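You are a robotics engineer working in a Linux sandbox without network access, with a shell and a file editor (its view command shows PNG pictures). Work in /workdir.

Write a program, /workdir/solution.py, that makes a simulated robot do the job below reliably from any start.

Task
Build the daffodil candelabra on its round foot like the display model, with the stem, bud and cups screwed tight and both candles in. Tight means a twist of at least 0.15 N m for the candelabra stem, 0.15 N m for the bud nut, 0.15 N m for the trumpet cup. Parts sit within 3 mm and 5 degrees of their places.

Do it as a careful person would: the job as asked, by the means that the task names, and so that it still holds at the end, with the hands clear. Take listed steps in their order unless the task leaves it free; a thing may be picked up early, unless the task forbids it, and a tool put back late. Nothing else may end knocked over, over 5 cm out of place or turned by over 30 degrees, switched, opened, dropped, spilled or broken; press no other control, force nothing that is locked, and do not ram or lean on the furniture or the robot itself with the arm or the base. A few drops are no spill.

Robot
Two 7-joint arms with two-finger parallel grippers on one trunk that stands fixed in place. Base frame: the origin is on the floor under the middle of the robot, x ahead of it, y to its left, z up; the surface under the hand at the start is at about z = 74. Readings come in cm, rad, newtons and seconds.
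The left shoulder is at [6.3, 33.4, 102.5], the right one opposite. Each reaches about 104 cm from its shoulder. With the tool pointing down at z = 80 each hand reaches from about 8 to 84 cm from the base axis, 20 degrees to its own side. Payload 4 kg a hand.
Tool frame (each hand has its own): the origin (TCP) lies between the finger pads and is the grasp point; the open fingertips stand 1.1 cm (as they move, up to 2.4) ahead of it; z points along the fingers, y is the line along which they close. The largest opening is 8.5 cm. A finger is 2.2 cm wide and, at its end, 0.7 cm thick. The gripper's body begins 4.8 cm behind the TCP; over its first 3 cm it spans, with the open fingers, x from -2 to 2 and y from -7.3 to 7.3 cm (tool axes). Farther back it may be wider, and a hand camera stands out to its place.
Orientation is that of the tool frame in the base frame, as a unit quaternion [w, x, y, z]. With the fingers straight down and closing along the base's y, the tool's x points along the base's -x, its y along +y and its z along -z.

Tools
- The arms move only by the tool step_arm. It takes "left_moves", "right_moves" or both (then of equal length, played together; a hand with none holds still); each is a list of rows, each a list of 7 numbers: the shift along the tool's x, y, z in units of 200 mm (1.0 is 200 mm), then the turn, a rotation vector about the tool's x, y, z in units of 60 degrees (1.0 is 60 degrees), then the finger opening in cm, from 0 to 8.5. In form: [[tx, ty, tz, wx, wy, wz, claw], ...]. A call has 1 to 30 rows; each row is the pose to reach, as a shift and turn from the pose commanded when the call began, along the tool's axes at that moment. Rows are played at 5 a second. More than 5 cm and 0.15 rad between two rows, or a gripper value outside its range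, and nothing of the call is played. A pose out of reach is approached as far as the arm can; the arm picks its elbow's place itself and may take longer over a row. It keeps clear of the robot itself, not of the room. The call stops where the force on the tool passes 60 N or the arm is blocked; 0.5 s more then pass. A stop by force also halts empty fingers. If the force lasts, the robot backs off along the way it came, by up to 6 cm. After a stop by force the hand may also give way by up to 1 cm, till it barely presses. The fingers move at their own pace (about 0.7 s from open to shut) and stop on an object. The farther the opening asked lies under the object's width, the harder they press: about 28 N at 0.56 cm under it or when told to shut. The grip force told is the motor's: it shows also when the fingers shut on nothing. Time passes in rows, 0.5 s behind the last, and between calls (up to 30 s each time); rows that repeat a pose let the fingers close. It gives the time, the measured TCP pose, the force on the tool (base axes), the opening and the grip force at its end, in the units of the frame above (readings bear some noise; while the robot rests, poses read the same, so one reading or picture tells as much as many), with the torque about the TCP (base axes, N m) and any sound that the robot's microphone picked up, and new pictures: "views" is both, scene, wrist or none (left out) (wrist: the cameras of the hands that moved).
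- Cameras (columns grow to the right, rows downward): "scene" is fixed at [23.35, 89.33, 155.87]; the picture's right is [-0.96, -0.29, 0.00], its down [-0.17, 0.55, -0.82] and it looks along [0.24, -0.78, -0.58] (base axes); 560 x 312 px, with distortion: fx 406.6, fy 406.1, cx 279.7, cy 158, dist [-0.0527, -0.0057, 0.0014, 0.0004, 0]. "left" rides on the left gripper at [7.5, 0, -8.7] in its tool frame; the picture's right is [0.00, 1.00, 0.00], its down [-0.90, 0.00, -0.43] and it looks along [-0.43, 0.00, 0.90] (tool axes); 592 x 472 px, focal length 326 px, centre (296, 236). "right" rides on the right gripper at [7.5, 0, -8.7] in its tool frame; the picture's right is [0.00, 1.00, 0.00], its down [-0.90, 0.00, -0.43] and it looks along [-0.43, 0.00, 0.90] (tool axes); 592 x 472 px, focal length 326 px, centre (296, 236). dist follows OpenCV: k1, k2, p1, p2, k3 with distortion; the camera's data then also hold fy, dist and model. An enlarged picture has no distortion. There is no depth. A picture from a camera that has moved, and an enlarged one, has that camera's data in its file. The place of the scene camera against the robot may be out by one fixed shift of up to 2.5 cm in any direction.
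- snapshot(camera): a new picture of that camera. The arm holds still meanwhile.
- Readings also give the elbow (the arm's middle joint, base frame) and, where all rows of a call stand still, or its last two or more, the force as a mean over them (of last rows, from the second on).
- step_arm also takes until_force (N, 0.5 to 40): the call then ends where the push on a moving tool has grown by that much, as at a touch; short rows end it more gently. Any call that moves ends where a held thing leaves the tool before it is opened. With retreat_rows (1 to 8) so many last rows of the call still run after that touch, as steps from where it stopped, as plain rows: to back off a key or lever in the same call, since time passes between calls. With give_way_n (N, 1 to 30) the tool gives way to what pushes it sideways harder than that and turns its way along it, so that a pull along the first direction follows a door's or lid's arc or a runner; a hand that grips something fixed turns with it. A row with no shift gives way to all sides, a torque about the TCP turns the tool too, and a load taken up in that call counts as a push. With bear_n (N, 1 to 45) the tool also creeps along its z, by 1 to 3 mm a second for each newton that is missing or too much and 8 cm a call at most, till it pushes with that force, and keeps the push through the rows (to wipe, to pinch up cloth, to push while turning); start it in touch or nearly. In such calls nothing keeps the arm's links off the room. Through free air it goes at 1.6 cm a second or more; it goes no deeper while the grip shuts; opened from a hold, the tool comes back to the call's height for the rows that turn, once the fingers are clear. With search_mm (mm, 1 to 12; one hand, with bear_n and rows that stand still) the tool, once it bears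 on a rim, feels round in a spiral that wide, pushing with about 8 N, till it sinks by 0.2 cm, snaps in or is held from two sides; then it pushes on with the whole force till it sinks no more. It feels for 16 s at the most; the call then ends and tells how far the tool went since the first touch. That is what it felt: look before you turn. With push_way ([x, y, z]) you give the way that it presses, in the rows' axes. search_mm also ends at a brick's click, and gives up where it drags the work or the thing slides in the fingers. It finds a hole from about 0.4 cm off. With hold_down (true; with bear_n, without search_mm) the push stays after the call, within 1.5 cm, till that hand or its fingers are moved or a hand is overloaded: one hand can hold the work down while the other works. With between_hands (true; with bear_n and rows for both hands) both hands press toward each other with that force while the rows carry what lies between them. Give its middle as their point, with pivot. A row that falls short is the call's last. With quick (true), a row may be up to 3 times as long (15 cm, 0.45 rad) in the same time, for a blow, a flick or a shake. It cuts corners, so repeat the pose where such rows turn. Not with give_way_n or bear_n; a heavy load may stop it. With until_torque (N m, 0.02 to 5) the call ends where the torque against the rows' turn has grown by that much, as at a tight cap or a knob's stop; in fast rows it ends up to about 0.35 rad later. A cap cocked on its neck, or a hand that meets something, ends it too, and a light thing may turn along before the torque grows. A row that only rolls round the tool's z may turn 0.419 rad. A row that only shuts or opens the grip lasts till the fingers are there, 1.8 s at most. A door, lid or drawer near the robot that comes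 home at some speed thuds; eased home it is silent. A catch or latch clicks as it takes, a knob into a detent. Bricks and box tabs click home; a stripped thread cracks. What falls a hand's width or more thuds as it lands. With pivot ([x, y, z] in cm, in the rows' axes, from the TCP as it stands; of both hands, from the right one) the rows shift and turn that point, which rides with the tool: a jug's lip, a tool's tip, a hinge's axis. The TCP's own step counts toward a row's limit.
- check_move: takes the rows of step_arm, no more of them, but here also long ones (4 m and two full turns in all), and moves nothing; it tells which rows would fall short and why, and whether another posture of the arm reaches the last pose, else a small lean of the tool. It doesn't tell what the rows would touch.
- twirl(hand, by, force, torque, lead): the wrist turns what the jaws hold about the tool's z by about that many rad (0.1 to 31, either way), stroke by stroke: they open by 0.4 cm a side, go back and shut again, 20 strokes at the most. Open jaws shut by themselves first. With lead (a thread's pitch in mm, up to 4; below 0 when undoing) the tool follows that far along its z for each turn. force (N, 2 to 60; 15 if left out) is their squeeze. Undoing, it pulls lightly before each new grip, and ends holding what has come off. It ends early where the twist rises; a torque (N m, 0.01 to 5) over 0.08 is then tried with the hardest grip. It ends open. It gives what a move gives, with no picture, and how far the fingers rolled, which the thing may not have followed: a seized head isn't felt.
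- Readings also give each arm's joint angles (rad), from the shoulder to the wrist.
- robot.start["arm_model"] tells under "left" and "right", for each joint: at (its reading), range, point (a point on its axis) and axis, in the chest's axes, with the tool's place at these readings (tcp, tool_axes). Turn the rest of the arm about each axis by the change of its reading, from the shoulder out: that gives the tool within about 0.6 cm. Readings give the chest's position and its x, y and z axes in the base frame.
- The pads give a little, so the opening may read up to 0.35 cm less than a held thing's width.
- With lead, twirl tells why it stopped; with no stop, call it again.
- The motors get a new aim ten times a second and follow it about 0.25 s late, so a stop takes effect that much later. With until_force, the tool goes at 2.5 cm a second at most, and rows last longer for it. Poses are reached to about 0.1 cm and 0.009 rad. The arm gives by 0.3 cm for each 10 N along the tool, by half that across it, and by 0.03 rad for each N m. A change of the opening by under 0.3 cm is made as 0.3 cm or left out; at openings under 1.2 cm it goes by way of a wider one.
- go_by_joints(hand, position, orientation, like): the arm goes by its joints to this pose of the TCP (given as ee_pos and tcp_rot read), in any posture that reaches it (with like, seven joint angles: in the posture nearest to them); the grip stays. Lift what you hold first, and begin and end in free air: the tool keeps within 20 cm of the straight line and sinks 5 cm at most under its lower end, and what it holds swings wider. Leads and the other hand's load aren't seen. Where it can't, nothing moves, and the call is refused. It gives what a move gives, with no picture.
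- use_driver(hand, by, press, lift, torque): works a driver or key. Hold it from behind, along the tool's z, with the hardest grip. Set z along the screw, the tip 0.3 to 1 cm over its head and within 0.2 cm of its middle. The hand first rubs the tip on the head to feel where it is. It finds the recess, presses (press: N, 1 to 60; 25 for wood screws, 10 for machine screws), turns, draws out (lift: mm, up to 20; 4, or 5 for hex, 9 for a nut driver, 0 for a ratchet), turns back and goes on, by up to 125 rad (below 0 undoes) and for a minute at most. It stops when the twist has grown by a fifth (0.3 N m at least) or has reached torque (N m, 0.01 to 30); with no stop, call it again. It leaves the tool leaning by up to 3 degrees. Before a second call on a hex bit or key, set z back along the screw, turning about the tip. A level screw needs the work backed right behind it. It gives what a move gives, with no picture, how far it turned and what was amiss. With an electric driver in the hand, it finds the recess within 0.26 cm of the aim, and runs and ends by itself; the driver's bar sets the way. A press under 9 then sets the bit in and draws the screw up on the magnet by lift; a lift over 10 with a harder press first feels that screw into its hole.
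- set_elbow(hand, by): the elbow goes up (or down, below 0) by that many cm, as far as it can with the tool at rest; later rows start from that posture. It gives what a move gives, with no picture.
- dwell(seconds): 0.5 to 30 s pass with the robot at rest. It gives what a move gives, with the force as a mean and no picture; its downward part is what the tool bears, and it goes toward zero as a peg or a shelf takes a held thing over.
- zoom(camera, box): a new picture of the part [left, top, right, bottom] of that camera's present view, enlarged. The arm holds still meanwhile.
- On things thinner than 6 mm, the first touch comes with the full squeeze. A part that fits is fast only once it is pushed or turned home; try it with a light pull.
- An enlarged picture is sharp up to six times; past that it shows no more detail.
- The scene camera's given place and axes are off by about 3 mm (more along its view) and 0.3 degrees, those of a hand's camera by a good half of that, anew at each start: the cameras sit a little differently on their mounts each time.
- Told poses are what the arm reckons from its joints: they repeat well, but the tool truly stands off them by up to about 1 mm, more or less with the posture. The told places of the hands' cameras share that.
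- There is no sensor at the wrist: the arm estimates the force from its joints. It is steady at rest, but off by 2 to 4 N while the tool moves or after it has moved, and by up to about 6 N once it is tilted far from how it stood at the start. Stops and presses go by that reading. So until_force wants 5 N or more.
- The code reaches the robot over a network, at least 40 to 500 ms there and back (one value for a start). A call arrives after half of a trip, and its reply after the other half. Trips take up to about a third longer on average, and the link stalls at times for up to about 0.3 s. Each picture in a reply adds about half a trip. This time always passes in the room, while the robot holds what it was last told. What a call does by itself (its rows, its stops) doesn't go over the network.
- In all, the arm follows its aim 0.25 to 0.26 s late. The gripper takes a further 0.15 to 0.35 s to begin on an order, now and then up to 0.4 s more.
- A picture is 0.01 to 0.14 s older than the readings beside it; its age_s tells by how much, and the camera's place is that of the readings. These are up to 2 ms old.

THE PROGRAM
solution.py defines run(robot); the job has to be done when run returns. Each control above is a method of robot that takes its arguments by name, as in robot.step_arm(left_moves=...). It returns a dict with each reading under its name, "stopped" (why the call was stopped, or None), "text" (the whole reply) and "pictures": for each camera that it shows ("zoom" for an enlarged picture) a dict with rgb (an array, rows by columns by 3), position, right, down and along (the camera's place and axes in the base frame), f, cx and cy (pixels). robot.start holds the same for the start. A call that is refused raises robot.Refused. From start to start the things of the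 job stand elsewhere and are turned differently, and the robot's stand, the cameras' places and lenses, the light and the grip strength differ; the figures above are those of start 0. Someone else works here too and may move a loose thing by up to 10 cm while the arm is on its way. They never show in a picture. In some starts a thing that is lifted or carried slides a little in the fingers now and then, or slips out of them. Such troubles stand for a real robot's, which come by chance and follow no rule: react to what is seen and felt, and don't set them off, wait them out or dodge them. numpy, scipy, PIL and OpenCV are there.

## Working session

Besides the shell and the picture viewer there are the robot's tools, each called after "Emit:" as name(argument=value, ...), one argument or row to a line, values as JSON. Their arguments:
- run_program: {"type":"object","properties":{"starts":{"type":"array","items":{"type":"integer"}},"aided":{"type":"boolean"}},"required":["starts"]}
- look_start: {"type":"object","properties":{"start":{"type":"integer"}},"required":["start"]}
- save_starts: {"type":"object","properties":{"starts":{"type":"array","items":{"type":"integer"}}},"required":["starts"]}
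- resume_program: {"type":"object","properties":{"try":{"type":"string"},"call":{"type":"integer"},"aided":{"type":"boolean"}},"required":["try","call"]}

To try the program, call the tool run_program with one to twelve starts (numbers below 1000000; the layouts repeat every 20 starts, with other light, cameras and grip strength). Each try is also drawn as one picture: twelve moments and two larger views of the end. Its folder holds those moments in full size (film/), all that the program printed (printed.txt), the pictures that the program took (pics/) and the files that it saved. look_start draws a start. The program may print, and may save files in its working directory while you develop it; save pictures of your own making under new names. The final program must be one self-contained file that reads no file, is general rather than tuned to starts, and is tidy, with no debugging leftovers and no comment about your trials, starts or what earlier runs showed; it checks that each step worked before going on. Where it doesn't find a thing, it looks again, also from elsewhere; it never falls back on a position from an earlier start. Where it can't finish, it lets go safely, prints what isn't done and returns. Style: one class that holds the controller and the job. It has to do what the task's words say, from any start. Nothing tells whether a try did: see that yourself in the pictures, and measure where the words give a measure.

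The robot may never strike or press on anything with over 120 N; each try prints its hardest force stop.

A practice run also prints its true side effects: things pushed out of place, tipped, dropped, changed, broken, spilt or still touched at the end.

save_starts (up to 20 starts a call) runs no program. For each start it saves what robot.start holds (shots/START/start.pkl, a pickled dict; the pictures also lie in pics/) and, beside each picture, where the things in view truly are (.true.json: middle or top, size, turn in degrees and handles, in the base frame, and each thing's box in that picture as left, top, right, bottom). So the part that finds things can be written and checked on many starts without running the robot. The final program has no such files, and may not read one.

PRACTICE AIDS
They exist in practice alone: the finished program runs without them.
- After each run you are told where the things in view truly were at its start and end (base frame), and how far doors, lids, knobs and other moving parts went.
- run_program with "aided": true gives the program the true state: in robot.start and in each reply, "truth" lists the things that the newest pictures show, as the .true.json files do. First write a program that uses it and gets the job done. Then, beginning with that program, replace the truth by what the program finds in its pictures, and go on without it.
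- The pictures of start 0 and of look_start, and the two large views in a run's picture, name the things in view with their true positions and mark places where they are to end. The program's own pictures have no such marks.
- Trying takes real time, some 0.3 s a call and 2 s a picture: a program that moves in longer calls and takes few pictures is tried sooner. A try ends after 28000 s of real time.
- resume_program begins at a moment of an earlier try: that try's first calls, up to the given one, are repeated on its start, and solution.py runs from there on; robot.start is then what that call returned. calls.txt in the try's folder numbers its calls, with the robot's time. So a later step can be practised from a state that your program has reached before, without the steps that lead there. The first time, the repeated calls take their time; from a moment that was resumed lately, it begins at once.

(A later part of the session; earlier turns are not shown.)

View /workdir/view/m.png

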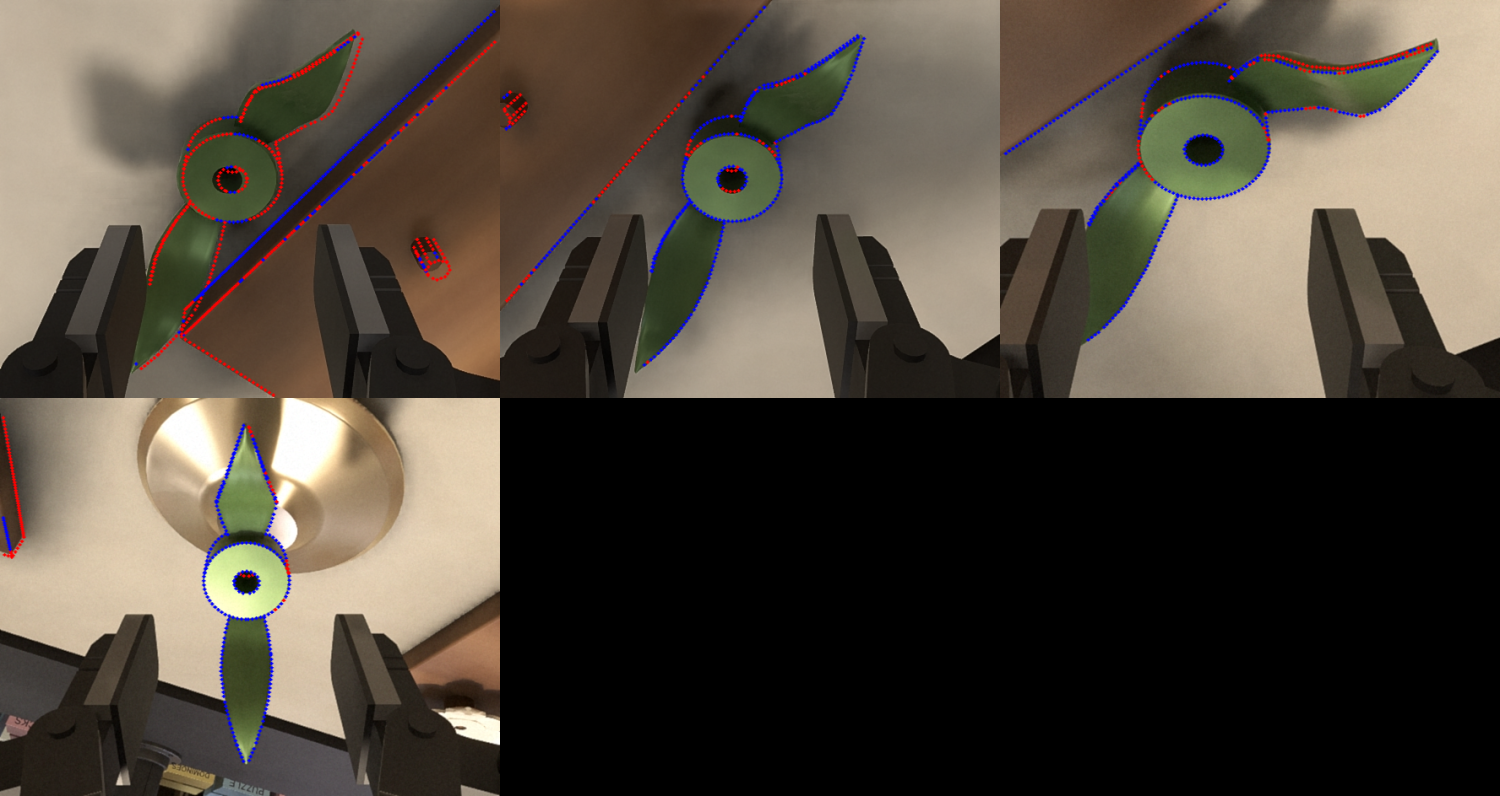

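```bash
cd /workdir && wc -l src/*.py && cat src/10_geometry.py src/20_parts.py
```

```text
  197 src/10_geometry.py
  206 src/20_parts.py
  234 src/30_vision.py
  493 src/50_control.py
  558 src/60_job.py
 1688 total
"""Build the daffodil candelabra on its foot. Lengths in cm, angles in rad."""
from contextlib import suppress
from copy import copy
from itertools import islice, product
from types import SimpleNamespace

import cv2
import numpy as np
from numpy.linalg import inv as inverse
from scipy.spatial.transform import Rotation

TABLE = 74.0
HANDS = ("left", "right")
SIDE = {"left": 1, "right": -1}
OTHER = {"left": "right", "right": "left"}
UP = np.array([0.0, 0.0, 1.0])
FINGERS_DOWN = np.diag([-1.0, 1.0, -1.0])
WIDE_OPEN = 8.5


# ---------------------------------------------------------------- poses

def unit(v):
    return v / np.maximum(np.linalg.norm(v, axis=-1, keepdims=True), 1e-9)


def wrap(angle, period=2 * np.pi):
    return (angle + period / 2) % period - period / 2


def level(angle):
    return np.array([np.cos(angle), np.sin(angle), 0.0])


def bearing(v):
    return float(np.arctan2(v[1], v[0]))


def turn(rotvec):
    return cv2.Rodrigues(np.array(rotvec, float))[0]


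def rotvec_of(axes):
    return Rotation.from_matrix(axes).as_rotvec()


def pose(position=(0, 0, 0), axes=None):
    out = np.eye(4)
    out[:3, 3] = position
    if axes is not None:
        out[:3, :3] = axes
    return out


def upright(position, yaw=0.0):
    return pose(position, turn(yaw * UP))


def place(frame, points):
    return np.asarray(points, float) @ frame[:3, :3].T + frame[:3, 3]


def shifted(frame, shift):
    return pose(frame[:3, 3] + shift, frame[:3, :3])


def swing(a, b):
    """The shortest rotation vector that takes direction a to direction b."""
    axis = np.cross(a, b)
    return unit(axis) * np.arctan2(np.linalg.norm(axis), a @ b)


def between(start, goal, stride):
    """Poses on the straight way to a goal, near enough to each other to be rows."""
    shift, rotvec = goal[:3, 3] - start[:3, 3], rotvec_of(goal[:3, :3] @ start[:3, :3].T)
    count = int(max(np.linalg.norm(shift) / stride, np.linalg.norm(rotvec) / 0.14)) + 1
    return [pose(start[:3, 3] + share * shift, turn(share * rotvec) @ start[:3, :3])
            for share in np.arange(1, count + 1) / count]


def tilt_of(frame):
    return float(np.arccos(np.clip(frame[2, 2], -1, 1)))


def tool_pose(position, yaw, lean=(0, 0, 0)):
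    """Fingers down, turned by yaw, then leaned by a level rotation vector."""
    return pose(position, turn(lean) @ turn(yaw * UP) @ FINGERS_DOWN)


def yaw_and_lean(tool):
    lean = swing(-UP, tool[:3, 2])
    return bearing(turn(-lean) @ -tool[:3, 0]), lean


# ---------------------------------------------------------------- the arms

WRIST_LENGTH = 31.0
ARM_REACH = 72.0
BEHIND_FINGERS = [2, 3, 6, 7, 8, 9, 10, 11, 12, 13]  # rows of hand_boxes


def arm_chain(start, hand):
    model = start["arm_model"][hand]
    chest = pose(start["chest position"], np.array(start["chest axes"]).T)
    return SimpleNamespace(
        side=SIDE[hand], at=np.array(model["at"]), limits=np.array(model["range"]),
        points=place(chest, model["point"]), axes=unit(np.array(model["axis"]) @ chest[:3, :3].T),
        tool=chest @ pose(model["tcp"], np.array(model["tool_axes"]).T))


def forward(chain, joints):
    """The tool's pose and each joint's point and axis."""
    axes, shift, points, ways = np.eye(3), np.zeros(3), [], []
    for point, axis, angle in zip(chain.points, chain.axes, joints - chain.at):
        points.append(axes @ point + shift)
        ways.append(axes @ axis)
        axes = axes @ turn(axis * angle)
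        shift = points[-1] - axes @ point
    return pose(shift, axes) @ chain.tool, np.array(points), np.array(ways)


def to_wrist(chain, tool):
    """From the shoulder to the wrist's middle."""
    return tool[:3, 3] - WRIST_LENGTH * tool[:3, 2] - chain.points[1]


def wrist_roll(chain, tool):
    """Roughly the last joint's angle with the elbow up; clockwise from above is positive."""
    return wrap(bearing(to_wrist(chain, tool)) + np.pi - yaw_and_lean(tool)[0])


def elbow_up_joints(chain, tool):
    """Joint angles that reach a pose with the elbow up and room to spare, or None."""
    wrist = to_wrist(chain, tool)
    if not 30 < np.linalg.norm(wrist) < ARM_REACH:
        return None
    joints = np.array([-chain.side * bearing(wrist), 0.6, 0, 1.3, 0, 1.2,
                       chain.side * wrist_roll(chain, tool)])
    free = [0, 1, 3, 4, 5, 6]
    for _ in range(20):
        now, points, ways = forward(chain, joints)
        error = np.r_[(tool[:3, 3] - now[:3, 3]) / 30, rotvec_of(tool[:3, :3] @ now[:3, :3].T)]
        if np.linalg.norm(error) < 5e-3:
            joints = wrap(joints)
            inside = np.all((joints > chain.limits[:, 0] + 0.15) & (joints < chain.limits[:, 1] - 0.15))
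            return joints if inside and joints[5] > 0.3 else None
        jacobian = np.c_[np.cross(ways, now[:3, 3] - points) / 30, ways].T[:, free]
        step = np.linalg.solve(jacobian.T @ jacobian + 1e-3 * np.eye(6), jacobian.T @ error)
        joints[free] += step * min(1, 0.6 / np.abs(step).max())
    return None


def fingertip(opening):
    """How far the fingertips stand ahead of the TCP."""
    return 2.43 - 5.7 * (1 - np.sqrt(1 - ((opening / 2 - 0.55) / 5.7) ** 2))


def hand_boxes(opening):
    """The hand in the tool frame, as rows of low corner, high corner and rounding."""
    half, tip = opening / 2, fingertip(opening)
    finger = np.array([[-1.1, half, tip - 3.75, 1.1, half + 0.7, tip, 0],
                       [-1.1, half + 0.6, tip - 3.75, 1.1, half + 1.3, tip - 0.6, 0],
                       [-1.5, half, tip - 5.2, 1.5, half + 3.6, tip - 3.75, 0],
                       [-1.9, 0.6 * half, tip - 6.8, 1.9, 5.3 + 0.52 * half, tip - 5.2, 0]])
    mirrored = finger[:, [0, 4, 2, 3, 1, 5, 6]] * [1, -1, 1, 1, -1, 1, 1]
    spread = 6.4 + 0.12 * opening
    body = [[-2.0, -spread, -9.5, 2.0, spread, -4.7, 0],
            [0, 0, -22, 0, 0, -11.5, 3.9],
            [0, 0, -33, 0, 0, -26, 5.0],
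            [3.7, -1.6, -11.8, 9.9, 1.6, -7.9, 0],
            [3.5, -4.7, -16, 8.0, 4.7, -13.4, 0],
            [-5.5, -1.7, -12, -3.5, 1.7, -7.9, 0]]
    return np.vstack([finger, mirrored, body])


def clearance(tool, boxes, points, enough=2.5):
    """The least distance from a hand's boxes to the table and to the points, as far as it matters."""
    low, high, rounding = (np.float32(part.T[..., None]) for part in (boxes[:, :3], boxes[:, 3:6], boxes[:, 6]))
    lowest = np.minimum(boxes[:, :3] * tool[2, :3], boxes[:, 3:6] * tool[2, :3]).sum(1) - boxes[:, 6] + tool[2, 3]
    local = np.float32(tool[:3, :3].T @ points.T - (tool[:3, 3] @ tool[:3, :3])[:, None])
    near = np.all((local > (low - rounding).min(1) - enough) & (local < (high + rounding).max(1) + enough), axis=0)
    local = np.compress(near, local, axis=1)[:, None]
    outside = np.maximum(low - local, local - high)
    gaps = np.sqrt(np.sum(np.maximum(outside, 0) ** 2, axis=0)) + np.minimum(outside.max(0), 0) - rounding
    return float(min(lowest.min() - TABLE, gaps.min(initial=enough)))


def box_points(low, high, spacing=1.0):
    """Points on the faces of a box."""
    ticks = [np.linspace(a, b, max(2, int((b - a) / spacing) + 2)) for a, b in zip(low, high)]
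    grid = np.stack(np.meshgrid(*ticks, indexing="ij"), -1).reshape(-1, 3)
    return grid[np.any((grid == low) | (grid == high), axis=1)]


def hand_points(opening):
    return np.vstack([box_points(box[:3] - 0.85 * box[6], box[3:6] + 0.85 * box[6], 1.6)
                      for box in hand_boxes(opening)])


# ---------------------------------------------------------------- shapes
# A part's frame lies in the middle of its underside, z up along its axis, x along its length.
# A shape is made of skins; a skin is a row of rings of points. A ring given twice is a crisp edge.

def turned(outline, at=(0, 0, 0), count=36):
    """A skin from an outline of radius and height that runs from below, round the outside, to the top."""
    angles = np.arange(count) * 2 * np.pi / count
    return np.array([np.c_[radius * np.cos(angles), radius * np.sin(angles), np.zeros(count) + height] + at
                     for radius, height in outline])


def swept(path, section):
    """A skin along a path of x, z, half width and half thickness."""
    path = np.array(path, float)
    along = unit(np.gradient(path[:, :2], axis=0))
    return np.array([[(x - dz * thick * up, wide * aside, z + dx * thick * up) for aside, up in section]
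                     for (x, z, wide, thick), (dx, dz) in zip(path, along)])


def block(low, high):
    corners = np.array([[low[0], low[1]], [high[0], low[1]], [high[0], high[1]], [low[0], high[1]]])
    middle = np.tile(corners.mean(0), (4, 1))
    return np.array([np.c_[ring, np.full(4, z)] for ring, z in
                     ((middle, low[2]), (corners, low[2]), (corners, high[2]), (middle, high[2]))])


def both_ends(*skins):
    return [skin * flip for skin in skins for flip in ((1, 1, 1), (-1, -1, 1))]


def stud(radius, base, top):
    return [(radius, base), (radius, top - 0.6 * radius), (radius - 0.09, top), (0, top)]


def washer(bore, radius, height):
    return turned([(bore, height / 2), (bore, 0), (radius, 0), (radius, height), (bore, height), (bore, height / 2)])


def mesh_of(skins):
    """The faces of the skins, and their edges, each with the normals of the faces at its sides."""
    faces, normals, edges, sides = [], [], [], []
    for rings in skins:
        beside = np.roll(rings, -1, 1)
        normal = unit(np.cross(beside[1:] - rings[:-1], rings[1:] - beside[:-1]))
        faces.append(np.stack([rings[:-1], beside[:-1], beside[1:], rings[1:]], 2).reshape(-1, 4, 3))
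        normals.append(normal.reshape(-1, 3))
        edges += [np.stack([rings[1:-1], beside[1:-1]], 2), np.stack([rings[:-1], rings[1:]], 2)]
        sides += [np.stack([normal[:-1], normal[1:]], 2), np.stack([np.roll(normal, 1, 1), normal], 2)]
    edges, sides = (np.vstack([item.reshape(-1, 2, 3) for item in items]) for items in (edges, sides))
    faces = np.vstack(faces)
    centre = (faces.min((0, 1)) + faces.max((0, 1))) / 2
    return SimpleNamespace(faces=faces, normals=np.vstack(normals), edges=edges, sides=sides, centre=centre,
                           radius=np.linalg.norm(faces - centre, axis=2).max(),
                           sharp=np.sum(sides[:, 0] * sides[:, 1], 1) < 0.75)


def cloud_of(mesh, spacing=0.5):
    """Points all over a mesh."""
    shares = np.linspace(0, 1, 30 if len(mesh.faces) < 500 else 14)
    u, v = (grid.reshape(-1, 1) for grid in np.meshgrid(shares, shares))
    points = (np.c_[(1 - u) * (1 - v), u * (1 - v), u * v, (1 - u) * v] @ mesh.faces).reshape(-1, 3)
    points = points[np.argsort(-np.linalg.norm(points - points.mean(0), axis=1))]
    cells = np.floor(points / spacing) @ (1e6, 1e3, 1)
    return points[np.sort(np.unique(cells, return_index=True)[1])]


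def board(*pegs):
    return [block((-11.5, -8.5, 0), (11.5, 8.5, 1.4))] + [
        turned([(radius, 1.4), (radius, top), (0, top)], (x, y, 0), 8) for x, y, radius, top in pegs]


ROUND = [(np.cos(a), np.sin(a)) for a in np.arange(14) * 2 * np.pi / 14]
FLAT = [(1, -1), (1, 1), (-1, 1), (-1, -1)]
ARM_SPAN = 8.0
ARM_TUBE = [(1.41, 0.79), (2.5, 0.52), (3.34, 0.1), (4.27, -0.64), (5.0, -1.08), (5.9, -1.22), (6.8, -1.0),
            (7.43, -0.49), (7.92, 0.39)]
LEAF = [(1.5, 0.83, 0.6), (2.18, 1.26, 0.79), (2.73, 1.69, 0.88), (3.1, 2.22, 0.9), (3.65, 3.11, 0.75),
        (4.18, 3.61, 0.55), (4.88, 3.89, 0.31), (5.62, 4.0, 0.05)]
LOBES = np.resize([3.12, 3.02, 2.86, 2.64, 2.48, 2.13, 2.48, 2.64, 2.86, 3.02], 60)
LOBE_RISE = np.resize([0.52, 0.57, 0.56, 0.56, 0.48, 0.4, 0.48, 0.56, 0.56, 0.57], 60)

SKINS = {
    "foot": [turned([(0, 0), (5.52, 0), (5.52, 0.38), (4.99, 0.87), (4.99, 0.87), (2.5, 1.55), (1.6, 2.37),
                     (1.6, 2.37)] + stud(0.39, 2.37, 4.7), count=48)],
    "collar": [washer(0.43, 1.475, 1.37), *both_ends(swept([(*spot, 0.05) for spot in LEAF], FLAT))],
    "stem": [turned([(0, 0), (1.14, 0), (1.14, 1.25), (0.94, 1.7), (0.94, 3.65), (1.26, 4.4), (0.94, 5.2),
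                     (0.95, 8.1), (1.155, 8.5)] + stud(0.39, 8.5, 10.8))],
    "arm": [washer(0.42, 1.225, 1.44), *both_ends(
        swept([(x, z, 0.47, 0.47) for x, z in ARM_TUBE], ROUND),
        turned([(0, 0.4), (0.45, 0.4), (1.1, 1.52), (1.1, 2.1)] + stud(0.295, 2.1, 3.4), (ARM_SPAN, 0, 0), 24))],
    "bud": [turned([(0, 0), (1.145, 0), (1.145, 1.17), (1.145, 1.17), (1.325, 2.0), (0.905, 3.35), (0.09, 4.2),
                    (0, 4.2)])],
    "petals": [washer(0.335, 1.395, 0.42),
               turned([(1.3, 0.07), (LOBES, LOBE_RISE - 0.1), (LOBES, LOBE_RISE), (1.3, 0.27)], count=60)],
    "cup": [turned([(0, 0), (1.24, 0), (1.24, 1.0), (1.46, 1.4), (1.45, 3.2), (np.resize([1.945, 1.78], 24), 3.8),
                    (np.resize([1.675, 1.535], 24), 3.8), (1.08, 3.3), (1.08, 3.3), (1.08, 1.3), (0, 1.3)], count=24)],
    "candle": [turned([(0, 0), (1.04, 0), (1.04, 8.72), (0.3, 10.0), (0.07, 10.0), (0.07, 10.7), (0, 10.7)])],
    "board": board(),
    "stem board": board((0, 4.5, 0.9, 3.7), (-7.5, -5, 0.35, 2.3), (3.5, -5, 0.35, 2.7)),
    "petal board": board((-7, -4.5, 0.9, 2.6), (2.5, -4.5, 0.9, 2.6), *[(x, 4.5, 0.25, 2.2) for x in (-7, 0, 7)]),
    "candle block": [block((-6, -2.75, 0), (6, 2.75, 2.6))],
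    "riser": [block((-13, -6.5, 0), (13, 6.5, 5))],
    "model": [block((-5.6, -5.6, 5), (5.6, 5.6, 11)), block((-11.3, -3.2, 11), (11.3, 3.2, 32))],
}


def shape_of(skins, colour=None, middle=0.0, period=0.0, *rests):
    """middle: the height of a point on the axis; period: the turn after which the shape repeats, 0 if it is
    round; rests: ways to stand or lie, as tilt about x in degrees and lift over the ground."""
    mesh = mesh_of(skins)
    cloud = cloud_of(mesh, 0.5 if np.ptp(mesh.faces) < 20 else 0.9)
    return SimpleNamespace(mesh=mesh, cloud=cloud, size=np.linalg.norm(cloud - middle * UP, axis=1).max(),
                           colour=colour, middle=middle * UP, period=period, rests=rests)


# Colours are ranges of log(red / green) and log(blue / green), with the table's as zero.
GREEN, YELLOW, LILAC = ((-0.5, -0.7), (-0.1, -0.12)), ((0, -3), (0.7, -0.42)), ((-0.02, 0.1), (0.2, 0.4))
WHITE, BRASS = ((-0.2, -0.03), (0.02, 0.16)), ((0.02, -0.65), (0.45, -0.04))
WOOD, RED, MIXED = ((0.11, -0.3), (0.35, -0.06)), ((0.45, -0.1), (2, 0.5)), ((-9, -9), (9, 9))
SHAPES = {kind: shape_of(SKINS[kind], *looks) for kind, looks in {
    "foot": (BRASS, 1.5, 0, (0, 0)),
    "collar": (GREEN, 0.7, np.pi, (0, 0), (80, 0), (145, 0)),
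    "stem": (BRASS, 5.0, 0, (0, 0), (91, 0)),
    "arm": (BRASS, 0.7, np.pi, (0, 0.6), (90, 0)),
    "bud": (GREEN, 2.0, 0, (0, 0), (85, 0), (107, 0)),
    "petals": (WHITE, 0.3, np.pi / 3, (0, 1.2), (0, 0), (180, 0)),
    "cup": (YELLOW, 2.0, np.pi / 6, (0, 0), (80, 0), (180, 0)),
    "candle": (LILAC, 5.0, 0, (0, 0.6), (90, 0)),
    "board": (WOOD, 1.4, np.pi, (0, 0)),
    "stem board": (),
    "petal board": (),
    "candle block": (WOOD, 2.6, np.pi, (0, 0)),
    "riser": (RED, 5.0, np.pi, (0, 0)),
    "model": (),
}.items()}
BOARDS = {"stem board": {"arm": (0, 4.5), "stem": (-7.5, -5)},
          "petal board": {"petals 1": (-7, -4.5), "petals 2": (2.5, -4.5)}}
BOARD_SIZE = (11.5, 8.5, 1.4)


def kind_of(name):
    return name.rstrip(" 12")


def shape_named(name):
    return SHAPES[kind_of(name)]


def pad_skins():
    """The rubber pads and the plates behind them, in the tool frame, with the fingers wide open."""
    arc = np.radians([0, 22, 45, 68, 90])
    side = np.vstack([(1.1, -2.6), np.c_[0.62 + 0.48 * np.cos(arc), 0.68 + 0.48 * np.sin(arc)]])
    rim = np.vstack([side * (-1, 1), side[::-1]])
    middle = np.tile(rim.mean(0), (len(rim), 1))
    return both_ends(*[np.array([np.insert(ring, 1, y, axis=1) for ring, y in
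                                 ((middle, inner), (rim, inner), (rim, outer), (middle, outer))])
                       for inner, outer in ((4.295, 4.45), (4.45, 4.96))])


def hand_mesh(opening):
    return mesh_of([block(box[:3] - 0.05, box[3:6] + 0.05) for box in hand_boxes(opening)[:8]])


# ---------------------------------------------------------------- grips and steps

def grip(point, width, bite, yaws=None, skews=(0,), slope=0, cost=0.0):
    """Where the fingers meet a part and how far their tips go past that point. yaws: the hand's turns about
    the part's axis in degrees, None for any; slope: how far the pinched faces are turned about the part's y."""
    return SimpleNamespace(point=np.array(point, float), width=width, bite=bite, yaws=yaws, skews=skews,
                           slope=np.radians(slope), cost=cost)


GRIPS = {
    "foot": [grip((0, 0, 3.7), 0.8, 1.0)],
    "collar": [grip((0, 0, 0.85), 3.0, 0.6, (0, 180), (0, 15, -15, 30, -30, 42, -42)),
               *[grip((end * 3.2, 0, 2.4), 0.15, 0.6, (90, 270), slope=end * 33, cost=6) for end in (1, -1)]],
    "stem": [grip((0, 0, 8.2), 2.3, 1.4)],
    "arm": [grip((0, 0, 0.8), 2.5, 0.8, (0, 180), (0, 15, -15)),
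            *[grip((end * ARM_SPAN, 0, 1.8), 2.2, 0.7, (90, 270), cost=6) for end in (1, -1)]],
    "bud": [grip((0, 0, 2.0), 2.6, 1.0)],
    "petals": [grip((0, 0, 0.4), 5.4, 0.8, range(0, 360, 60))],
    "cup": [grip((0, 0, 2.8), 3.3, 1.0)],
    "candle": [grip((0, 0, 7.8), 2.1, 1.4)],
}


def step_of(base, at, tip, drop=0.0, turns=0):
    """A part's seat on its base; how far the stud's tip or the cup's rim lies above the seat; how far above it
    the part comes to rest on its thread; and the turns from there to the seat."""
    return SimpleNamespace(base=base, at=np.array(at, float), tip=tip, drop=drop, turns=turns)


STEPS = {
    "collar": step_of("foot", (0, 0, 2.4), 2.3),
    "stem": step_of("foot", (0, 0, 3.8), 0.9, 0.38, 3),
    "arm": step_of("stem", (0, 0, 8.5), 2.3),
    "bud": step_of("stem", (0, 0, 10.0), 0.8, 0.6, 6),
    "petals 1": step_of("arm", (ARM_SPAN, 0, 2.1), 1.3),
    "cup 1": step_of("arm", (ARM_SPAN, 0, 2.5), 0.9, 0.3, 3),
    "petals 2": step_of("arm", (-ARM_SPAN, 0, 2.1), 1.3),
    "cup 2": step_of("arm", (-ARM_SPAN, 0, 2.5), 0.9, 0.3, 3),
    "candle 1": step_of("cup 1", (0, 0, 1.3), 2.5),
    "candle 2": step_of("cup 2", (0, 0, 1.3), 2.5),
}
```

```bash
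cd /workdir && cat src/50_control.py
```

```text
# ---------------------------------------------------------------- the robot and the job

# The hand camera in the tool frame: columns are the picture's right, its down and the view.
CAMERA = pose((7.54, 0.03, -8.74), turn([0, -0.4457, 0]) @ turn(np.pi / 2 * UP))
SURVEY = (("right", 47, -32, -90), ("left", 48, 8, 0), ("left", 47, 10, 90), ("left", 47, 32, 90),
          ("right", 47, -10, -90))
SECOND_SURVEY = (("right", 46, -40, -45), ("right", 48, -8, 0), ("right", 38, -18, -130), ("left", 38, 18, 130),
                 ("left", 46, 42, 45))
SURVEY_HEIGHT = TABLE + 39
WORK_AREA = ((16, -62, TABLE), (92, 66, TABLE))
GOOD_FIT = 0.5
GOOD_MERIT = 0.85
HOLD_OPENING = 5.0
LOST_TOUCH = "left the tool"  # told of a load, but also of a fingertip that lifts off the foot
TIGHT = 0.15
FIRM = 0.27
ARM_LEAD = np.radians(2.0)  # screwing turns the arm back against the leaves by a few degrees
UPRIGHT = 0.35
STOOD_UP = ("bud", "cup 1", "cup 2")
ATTEMPTS = 14


def rows_to(tool, poses, opening):
    """The rows for step_arm that lead from where the tool is through the poses."""
    rows, last = [], np.zeros(3)
    for goal in poses:
        step = inverse(tool) @ goal
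        rotvec = rotvec_of(step[:3, :3])
        if rotvec @ last < 0 and np.linalg.norm(last) > 2:
            rotvec -= 2 * np.pi * unit(rotvec)
        last = rotvec
        rows.append([*map(float, step[:3, 3] / 20), *map(float, rotvec * 3 / np.pi), float(opening)])
    return rows


def ball(centre, radius):
    return centre + radius * np.vstack([np.eye(3), -np.eye(3)])


def distance(a, b):
    return float(np.linalg.norm(a[:3, 3] - b[:3, 3]))


class CandelabraBuilder:
    """A step that goes wrong raises RuntimeError; the job then backs off, looks again and goes on from there."""

    def __init__(self, robot):
        self.robot = robot
        self.state = robot.start
        self.chains = {hand: arm_chain(robot.start, hand) for hand in HANDS}
        self.claw = {hand: WIDE_OPEN for hand in HANDS}
        self.load = {hand: None for hand in HANDS}
        self.mount = {}
        self.tint = {}
        self.reading_error = {hand: pose() for hand in HANDS}
        self.active = "left"
        self.poses = {}
        self.built = ["foot"]
        self.mislaid = set()
        self.shunned = []
        self.turned = {}
        self.tight = set()
        self.last_seen = {}
        self.table_area = None
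        self.direction = None

    # ------------------------------------------------------------ moving

    def call(self, control, **arguments):
        try:
            reply = getattr(self.robot, control)(**arguments)
        except self.robot.Refused as refusal:
            raise RuntimeError(f"{control} was refused: {refusal}") from refusal
        if "left_ee_pos" in reply:
            self.state = reply
        return reply

    def reading(self, hand):
        w, x, y, z = self.state[hand + "_tcp_rot"]
        return pose(self.state[hand + "_ee_pos"], Rotation.from_quat([x, y, z, w]).as_matrix())

    def tool(self, hand):
        """The tool's pose: its reading, set right by the finer one that came with the last picture."""
        return self.reading(hand) @ self.reading_error[hand]

    def opening(self, hand):
        return self.state[hand + "_gripper_width"]

    def step(self, hand, rows, **options):
        """Play rows and watch the load. Gives the reason if they ended early without harm."""
        stopped = self.call("step_arm", **{hand + "_moves": rows}, **options)["stopped"] or ""
        load = self.load[hand]
        if load:
            self.poses[load.name] = self.tool(hand) @ load.frame
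            if LOST_TOUCH in stopped or self.opening(hand) < 0.5 * load.width - 0.2:
                self.load[hand] = None
                self.poses[load.name][2, 3] = TABLE
                self.mislaid.add(load.name)
                raise RuntimeError("it slipped out of the fingers")
        if stopped and not options and LOST_TOUCH not in stopped:
            raise RuntimeError(f"the {hand} arm was stopped")
        return stopped

    def play(self, hand, poses, **options):
        for first in range(0, len(poses), 30):
            some = poses[first:first + 30]
            stopped = self.step(hand, rows_to(self.tool(hand), some, self.claw[hand]), **options)
            if stopped:
                return stopped
            miss = inverse(self.tool(hand)) @ some[-1]
            if np.linalg.norm(miss[:3, 3]) > 1.0 or np.linalg.norm(rotvec_of(miss[:3, :3])) > 0.06:
                self.shunned.append(poses[-1])
                raise RuntimeError(f"the {hand} arm fell short")
        return ""

    @staticmethod
    def carry_on(move):
        """Take a move up again where a lost touch ends it. True if the stop that it asked for came."""
        for _ in range(10):
            stopped = move()
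            if LOST_TOUCH not in stopped:
                return bool(stopped)
        raise RuntimeError("a hand keeps catching on something")

    def line(self, hand, goal, stride=3.0, **options):
        return self.carry_on(lambda: self.play(hand, between(self.tool(hand), goal, stride), **options))

    def roll(self, hand, angle, pace=0.4, sink=0.0, **options):
        """Turn the tool about its own axis while it sinks along it."""
        goal = self.tool(hand) @ upright((0, 0, sink), angle)

        def rest_of_the_way():
            rest = inverse(self.tool(hand)) @ goal
            whole = np.array([0, 0, rest[2, 3] / 20, 0, 0, bearing(rest[:3, 0]) * 3 / np.pi])
            shares = np.linspace(0, 1, int(abs(bearing(rest[:3, 0])) / pace) + 2)[1:]
            return self.step(hand, [[*map(float, share * whole), self.claw[hand]] for share in shares], **options)

        return self.carry_on(rest_of_the_way)

    def settle(self, hand, goal):
        """Take out what the last move fell short by."""
        for _ in range(2):
            error = inverse(self.tool(hand)) @ goal
            if np.linalg.norm(error[:3, 3]) > 0.04 or np.linalg.norm(rotvec_of(error[:3, :3])) > 0.005:
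                self.line(hand, goal)

    def feel_way(self, hand, goal, stride, force):
        """Go straight to a pose, but end at a touch. A stop that the next try gets past was no touch."""
        for _ in range(4):
            before = self.tool(hand)
            touched = self.line(hand, goal, stride, until_force=force)
            if not touched or distance(self.tool(hand), goal) < 0.3 or distance(self.tool(hand), before) < 0.15:
                return

    def set_claw(self, hand, opening):
        self.claw[hand] = float(np.clip(opening, 0, WIDE_OPEN))
        self.carry_on(lambda: self.step(hand, [[0] * 6 + [self.claw[hand]]]))

    def back_off(self, hand, length=5.0):
        self.line(hand, self.tool(hand) @ pose((0, 0, -length)), 1.5)

    def obstacles(self, without=(), hand=None):
        """Points on all that is known to be there; with a hand given, on the other hand too."""
        clouds = [place(frame, shape_named(name).cloud) for name, frame in self.poses.items()
                  if name not in without and name not in self.mislaid and not self.holder_of(name)]
        clouds += [place(frame, shape_named(name).cloud) for name, frame in self.last_seen.items()]
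        if hand:
            clouds.append(place(self.tool(OTHER[hand]), hand_points(self.opening(OTHER[hand]))))
        return np.vstack(clouds + [np.zeros((1, 3))])

    def holder_of(self, name):
        return next((hand for hand, load in self.load.items() if load and load.name == name), None)

    def bulk(self, hand, opening):
        """The hand's boxes at an opening, or as it is with one more round its load."""
        load = self.load[hand]
        if load is None:
            return hand_boxes(opening)
        cloud = place(load.frame, shape_named(load.name).cloud)
        return np.vstack([hand_boxes(load.width), [*cloud.min(0), *cloud.max(0), 0]])

    def within_reach(self, hand, tool):
        wrist = to_wrist(self.chains[hand], tool)
        spread = np.linalg.norm(wrist[:2])
        excess = spread - np.sqrt(max(ARM_REACH ** 2 - wrist[2] ** 2, 1))
        return shifted(tool, -max(excess, 0) * np.r_[wrist[:2], 0] / spread)

    def route(self, hand, goal):
        """Poses from here to the goal: straight if there is room, else over what is in the way."""
        chain, ends = self.chains[hand], []
        joints = elbow_up_joints(chain, goal)
        rolls = (chain.side * self.state[hand + "_joint angles"][6],
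                 wrist_roll(chain, goal) if joints is None else chain.side * joints[6])
        for tool, roll in zip((self.tool(hand), goal), rolls):
            yaw, lean = yaw_and_lean(tool)
            about = bearing(to_wrist(chain, tool)) + np.pi - roll
            ends.append(np.r_[tool[:3, 3], about + wrap(yaw - about), lean])
        boxes, points = self.bulk(hand, self.claw[hand]), self.obstacles(hand=hand)
        stride = 3.0 if self.load[hand] else 4.2
        end_gaps = [clearance(tool, boxes, points) for tool in (self.tool(hand), goal)]
        best = (-np.inf, None)
        for rise in (None, 0, 3, 6, 10, 14, 19, 25, 32):
            corners = list(ends)
            if rise is not None:
                corners[1:1] = [np.r_[end[:2], max(ends[0][2], ends[1][2]) + rise, end[3:]] for end in ends]
            stations = [corners[0]]
            for a, b in zip(corners[:-1], corners[1:]):
                angle = abs(b[3] - a[3]) + np.linalg.norm(b[4:] - a[4:])
                count = int(np.ceil(max(np.linalg.norm(b[:3] - a[:3]) / stride, angle / 0.135)))
                stations += list(np.linspace(a, b, count + 1)[1:])
            poses = [self.within_reach(hand, tool_pose(s[:3], s[3], s[4:])) for s in stations]
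            halves = [pose((a[:3, 3] + b[:3, 3]) / 2, b[:3, :3]) for a, b in zip(poses, poses[1:])]
            spare = np.inf
            for tool in poses[1:] + halves:
                wanted = min([2.0] + [gap + 0.3 * np.linalg.norm(tool[:2, 3] - end[:2]) - 0.2
                                      for gap, end in zip(end_gaps, ends)])
                spare = min(spare, clearance(tool, boxes, points) - wanted)
                if spare <= best[0]:
                    break
            if spare > best[0]:
                best = (spare, [self.tool(hand), *poses[1:-1], goal])
            if spare >= 0:
                break
        return [step for a, b in zip(best[1], best[1][1:]) for step in between(a, b, 4.8)]

    def can_follow(self, hand, poses):
        some = poses[::-(len(poses) // 30 + 1)][::-1]
        rows = rows_to(self.tool(hand), some, self.claw[hand])
        return "fall short" not in self.call("check_move", **{hand + "_moves": rows})["text"]

    def travel(self, hand, goal, opening=WIDE_OPEN):
        """Go to a pose round what is in the way. An empty hand arrives with the given opening."""
        self.claw[hand] = min(self.claw[hand], opening)
        poses = self.route(hand, goal)
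        if not self.can_follow(hand, poses):
            self.unwind(hand)
            poses = self.route(hand, goal)
            if not self.can_follow(hand, poses):
                self.shunned.append(goal)
                raise RuntimeError(f"the {hand} arm has no way there")
        if self.play(hand, poses):
            raise RuntimeError(f"the {hand} hand caught on something")
        if not self.load[hand] and self.claw[hand] < opening:
            self.set_claw(hand, opening)

    def unwind(self, hand):
        """Rise above everything and take up the usual posture."""
        home = self.home(hand)
        rise = max(home[2, 3] - self.tool(hand)[2, 3], 0)
        poses = [self.within_reach(hand, tool) for tool in
                 between(self.tool(hand), shifted(self.tool(hand), rise * UP), 3.0)]
        self.step(hand, rows_to(self.tool(hand), poses, self.claw[hand]))
        if self.tool(hand)[2, 3] > home[2, 3] - 6:
            x, y, z, w = map(float, Rotation.from_matrix(home[:3, :3]).as_quat())
            self.call("go_by_joints", hand=hand, position=home[:3, 3].tolist(), orientation=[w, x, y, z],
                      like=elbow_up_joints(self.chains[hand], home).tolist())

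    @staticmethod
    def home(hand):
        return tool_pose((34, SIDE[hand] * 46, TABLE + 42), np.pi + SIDE[hand] * 0.5)

    def park(self, hand):
        if distance(self.tool(hand), self.home(hand)) > 2:
            self.travel(hand, self.home(hand))

    def use(self, hand):
        """Give one hand the table."""
        self.park(OTHER[hand])
        self.active = hand

    def effort(self, hand, tool):
        """How awkward a pose is for the arm: infinite if it is too far off, high if it went wrong before."""
        chain = self.chains[hand]
        wrist, roll = to_wrist(chain, tool), abs(wrist_roll(chain, tool))
        stretch = np.linalg.norm(wrist)
        if stretch > ARM_REACH or abs(wrist[1] + chain.points[1][1]) > 70:
            return np.inf
        mishaps = sum(distance(tool, bad) < 7 and np.linalg.norm(tool[:3, :3] - bad[:3, :3]) < 0.4
                      for bad in self.shunned)
        return (max(0, stretch - 64) / 8 + max(0, 38 - stretch) / 6 + 0.15 * roll + 1.5 * max(0, roll - 2.0)
                + max(0, -chain.side * tool[1, 3]) / 25 + 2 * mishaps)

    def reaches(self, hand, *tools):
        return all(elbow_up_joints(self.chains[hand], tool) is not None for tool in tools)

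    # ------------------------------------------------------------ looking

    def picture(self, hand, points=None):
        """A view by a hand's camera; enlarged to take in the points if there are any."""
        if points is None:
            picture = self.call("snapshot", camera=hand)["pictures"][hand]
        else:
            lens = self.robot.start["pictures"][hand]
            size = np.array(lens["rgb"].shape[1::-1])
            local = place(inverse(self.tool(hand) @ self.mount.get(hand, CAMERA)), np.reshape(points, (-1, 3)))
            pixels = np.clip(lens["f"] * local[:, :2] / np.maximum(local[:, 2:], 1) + (lens["cx"], lens["cy"]), 0, size)
            half = size * np.clip(0.52 * np.max(np.ptp(pixels, axis=0) / size), 1 / 12, 0.498)
            middle = np.clip((pixels.min(0) + pixels.max(0)) / 2, half, size - half)
            box = np.r_[middle - half, middle + half].tolist()
            picture = self.call("zoom", camera=hand, box=box)["pictures"]["zoom"]
        axes = turn(rotvec_of(np.c_[picture["right"], picture["down"], picture["along"]]))
        tool = pose(picture["position"], axes) @ inverse(CAMERA)
        self.reading_error[hand] = inverse(self.reading(hand)) @ tool
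        cover = [(hand_mesh(self.opening(each)), self.tool(each)) for each in HANDS
                 if each == hand or distance(self.tool(each), tool) < 25]
        if self.load[hand]:
            cover.append((shape_named(self.load[hand].name).mesh, tool @ self.load[hand].frame))
        return view_of(picture["rgb"], picture["f"], (picture["cx"], picture["cy"]),
                       tool @ self.mount.get(hand, CAMERA), cover, self.tint.get(hand, (0, 0)))

    def calibrate(self, hand):
        """Find how the camera truly sits, from where it sees the finger pads."""
        views = [self.picture(hand, ball(place(self.tool(hand), (0, side * 4.8, -0.8)), 2.6)) for side in (1, -1)]
        for view in views:
            view.frame, view.cover = CAMERA, []
        pads, support = fit(views, mesh_of(pad_skins()), pose(), [0.3] * 3 + [0.003] * 3, reach=0.5)
        if support > GOOD_FIT:
            self.mount[hand] = inverse(pads) @ CAMERA

    def survey(self, stations):
        """Views of the whole table from high above."""
        taken = []
        for hand, x, y, yaw in stations:
            if abs(self.tool(OTHER[hand])[1, 3] - y) < 30:
                self.park(OTHER[hand])
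            self.travel(hand, tool_pose((x, y, SURVEY_HEIGHT), np.radians(yaw)))
            if hand not in self.mount and not self.load[hand]:
                self.calibrate(hand)
            view = self.picture(hand)
            if hand not in self.tint:
                table = grid_of((34, -40, TABLE), (66, 45, TABLE), 1.0)
                columns, rows = project(view, table[uncovered(view, table, [])]).astype(int).T
                view.tint = self.tint[hand] = np.median(view.chroma[rows, columns], axis=0)
            taken.append(view)
        return taken

    def viewpoints(self, hand, centre, yaw, heights, aside):
        """Two tool poses, side by side, from which the camera sees a point."""
        boxes, points = self.bulk(hand, WIDE_OPEN), self.obstacles(hand=hand)
        options = [(abs(extra) * 0.5 + abs(ahead - 5.5) * 0.06 + height * 0.1 + lean * 3, yaw + extra, ahead, height, lean)
                   for extra in np.radians(np.arange(-180, 180, 20)) for ahead in (2.0, 5.5, 9.0)
                   for height in heights for lean in (0, 0.3, 0.6)]
        best = (np.inf, None)
        for cost, angle, ahead, height, lean in sorted(options):
            if cost >= best[0]:
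                break
            axes = tool_pose((0, 0, 0), angle, -lean * level(angle + np.pi / 2))[:3, :3]
            tools = [pose(centre - axes @ (CAMERA[:3, 3] + (-ahead, side, height)), axes) for side in (aside, -aside)]
            cost += max(self.effort(hand, tool) for tool in tools)
            if (cost < best[0] and all(clearance(tool, boxes, points) > 1.8 for tool in tools)
                    and self.reaches(hand, *tools)):
                best = (cost, tools)
        if best[1] is None:
            raise RuntimeError("there is no place to look from")
        return sorted(best[1], key=lambda tool: distance(tool, self.tool(hand)))

    def look(self, hand, centre, radius, yaw=None, overview=False):
        """Views of a ball round a point from two places: close by, or higher up if the ball is large."""
        self.use(hand)
        yaw = yaw_and_lean(self.tool(hand))[0] if yaw is None else yaw
        heights, aside = ((17, 20, 24, 29, 36), 6.5) if radius < 13 else ((34, 40, 46), 8.0)
        views = []
        for tool in self.viewpoints(hand, centre, yaw, heights, aside):
            self.travel(hand, tool)
            views += [self.picture(hand, ball(centre, radius))] + ([self.picture(hand)] if overview else [])
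        return views

    def shape(self, name):
        """A thing's shape; the foot's takes in what is built on it, and may have been turned a little."""
        if name != "foot" or len(self.built) == 1:
            return shape_named(name)
        skins = [place(self.poses[part], skin) - self.poses["foot"][:3, 3]
                 for part in self.group(name) for skin in SKINS[kind_of(part)]]
        return shape_of(skins, MIXED, 1.5, np.pi / 2, (0, 0))

    def group(self, name):
        """The parts that are matched as one with a thing. The leaves can turn against the arm."""
        return [part for part in self.built if part != "collar" or "arm" not in self.built] if name == "foot" else [name]

    def middle(self, name):
        return place(self.poses[name], shape_named(name).middle)

    def cover(self, name, low=True):
        """Meshes with poses of the other things that may hide a thing; low ones only if asked for."""
        return [(shape_named(other).mesh, frame) for other, frame in self.poses.items()
                if other not in self.group(name) and other not in self.mislaid and not self.holder_of(other)
                and (low or "board" not in other and other != "candle block")]

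    def on_ground(self, spots):
        """The spots, raised where they lie over a board."""
        spots = spots.copy()
        for name, frame in self.poses.items():
            if "board" in name:
                spots[np.all(np.abs(place(inverse(frame), spots)[:, :2]) < BOARD_SIZE[:2], axis=1), 2] += BOARD_SIZE[2]
        return spots

    def best_fit(self, views, name, guesses, reach=0.4):
        """The pose that suits the views best, of those that the guesses lead to, and its support."""
        shape, loose = self.shape(name), name in STEPS
        spread = [0.4, 0.4, 0.3, 0.12, 0.12, 0.15] if loose else [0.5, 0.5, 0.15, 0.002, 0.002, 0.08]
        cover = [(mesh, frame) for mesh, frame in self.cover(name) if distance(frame, guesses[0]) < 30]
        return max((fit(views, shape.mesh, guess, spread, shape.middle, cover, reach=reach) for guess in guesses),
                   key=lambda result: result[1])

    def spot(self, views, name, low, high):
        """Search wide views for a thing between two corners of the table. Gives its pose, or None."""
        shape, step = self.shape(name), 0.4 if name in STEPS else 0.8
        spots = grid_of(low, high, step)
        if name in STEPS:
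            spreads = [np.linalg.norm(spots[:, :2] - chain.points[1][:2], axis=1) for chain in self.chains.values()]
            spots = self.on_ground(spots[np.min(spreads, axis=0) < ARM_REACH + 6])
        best = (GOOD_MERIT, None)
        for rest in rests_of(shape, step):
            found = search(views, shape, spots, [rest], step, self.cover(name, low=name not in STEPS))
            for score, guess in distinct(found, shape, 4):
                if score + 0.9 > best[0]:
                    frame, support = self.best_fit(views, name, [guess], 2 * step)
                    points = place(frame, shape.cloud[::len(shape.cloud) // 40])
                    in_sight = sum(uncovered(view, points, self.cover(name)).mean() for view in views)
                    merit = score + support * min(1, in_sight / 0.6)
                    if merit > best[0]:
                        best = (merit, frame)
            if best[0] > GOOD_MERIT + 0.3:
                break
        return best[1]

    def match(self, views, name):
        """A thing's pose in close views, if it is about where it was: at rest, or else turned any way."""
        shape, middle = self.shape(name), self.middle(name)
        frame, support = self.best_fit(views, name, [self.poses[name]])
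        rests = rests_of(shape, 0.25 if name in STEPS else 0.5)
        spots = grid_of(np.r_[middle[:2] - 2, TABLE], np.r_[middle[:2] + 2, TABLE], 0.2)
        trials = [(self.on_ground(spots) if name in STEPS else spots, rests, 0.25)]
        if name in STEPS:
            trials.append((grid_of(middle - (2, 2, 1.2), middle + 2, 0.4), [(0, all_attitudes(shape, 0.45))], 0.45))
        for spots, rests, step in trials:
            found = search(views, shape, spots, rests, step, self.cover(name, low=False))
            guesses = [frame] + [guess for _, guess in distinct(found, shape, 4)]
            frame, support = self.best_fit(views, name, guesses, 2 * step)
            if support > GOOD_FIT + 0.08:
                break
        return frame if support > GOOD_FIT else None

    def set_pose(self, name, frame):
        """Note where a thing is; what is built moves with the foot."""
        self.mislaid.discard(name)
        if name != "foot" or name not in self.poses:
            self.poses[name] = frame
            return
        change = upright(frame[:3, 3], bearing(frame[:3, 0])) @ inverse(self.poses["foot"])
        carried = [part for part in STEPS if part in self.built or self.near_seat(part)]
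        self.poses.update({part: change @ self.poses[part] for part in carried}, foot=pose(frame[:3, 3]))

    def follow_leaves(self, views):
        guesses = [self.poses["collar"] @ upright((0, 0, 0), yaw) for yaw in (0, 0.08)]
        frame, support = self.best_fit(views, "collar", guesses)
        if support > GOOD_FIT:
            self.poses["collar"] = upright(self.poses["collar"][:3, 3], bearing(frame[:3, 0]))

    def find(self, name, stance):
        """Measure where a thing is, and search ever wider for it if it has gone. Gives the close views.

        stance() tells the hand to look with, the point and radius to look at, and the hand's best yaw."""
        with_arm = name == "foot" and "arm" in self.built
        for scope in ("there", "near", "table", "table again")[name in self.mislaid:]:
            if scope == "near":
                self.last_seen[name] = self.poses[name]
                centre = np.r_[self.middle(name)[:2], TABLE]
                hand = self.active if self.load[self.active] or abs(centre[1]) < 12 else HANDS[int(centre[1] < 0)]
                frame = self.spot(self.look(hand, centre + 2 * UP, 19), name, centre - (17, 17, 0), centre + (17, 17, 0))
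            elif scope != "there":
                frame = self.spot(self.survey(SURVEY if scope == "table" else SECOND_SURVEY), name, *WORK_AREA)
            else:
                frame = self.poses[name]
            for _ in range(3):
                if frame is None:
                    break
                self.set_pose(name, frame)
                hand, centre, radius, yaw = stance()
                views = self.look(hand, centre, radius, yaw, overview=with_arm)
                frame, before = self.match(views, name), self.middle(name)
                if frame is not None and np.linalg.norm(place(frame, shape_named(name).middle) - before) < 1.2:
                    self.set_pose(name, frame)
                    self.last_seen.pop(name, None)
                    if with_arm:
                        self.follow_leaves(views)
                    return views
                if frame is None:
                    self.shunned.append(self.tool(hand))
        self.mislaid.add(name)
        raise LookupError(f"the {name} is nowhere to be seen")
```

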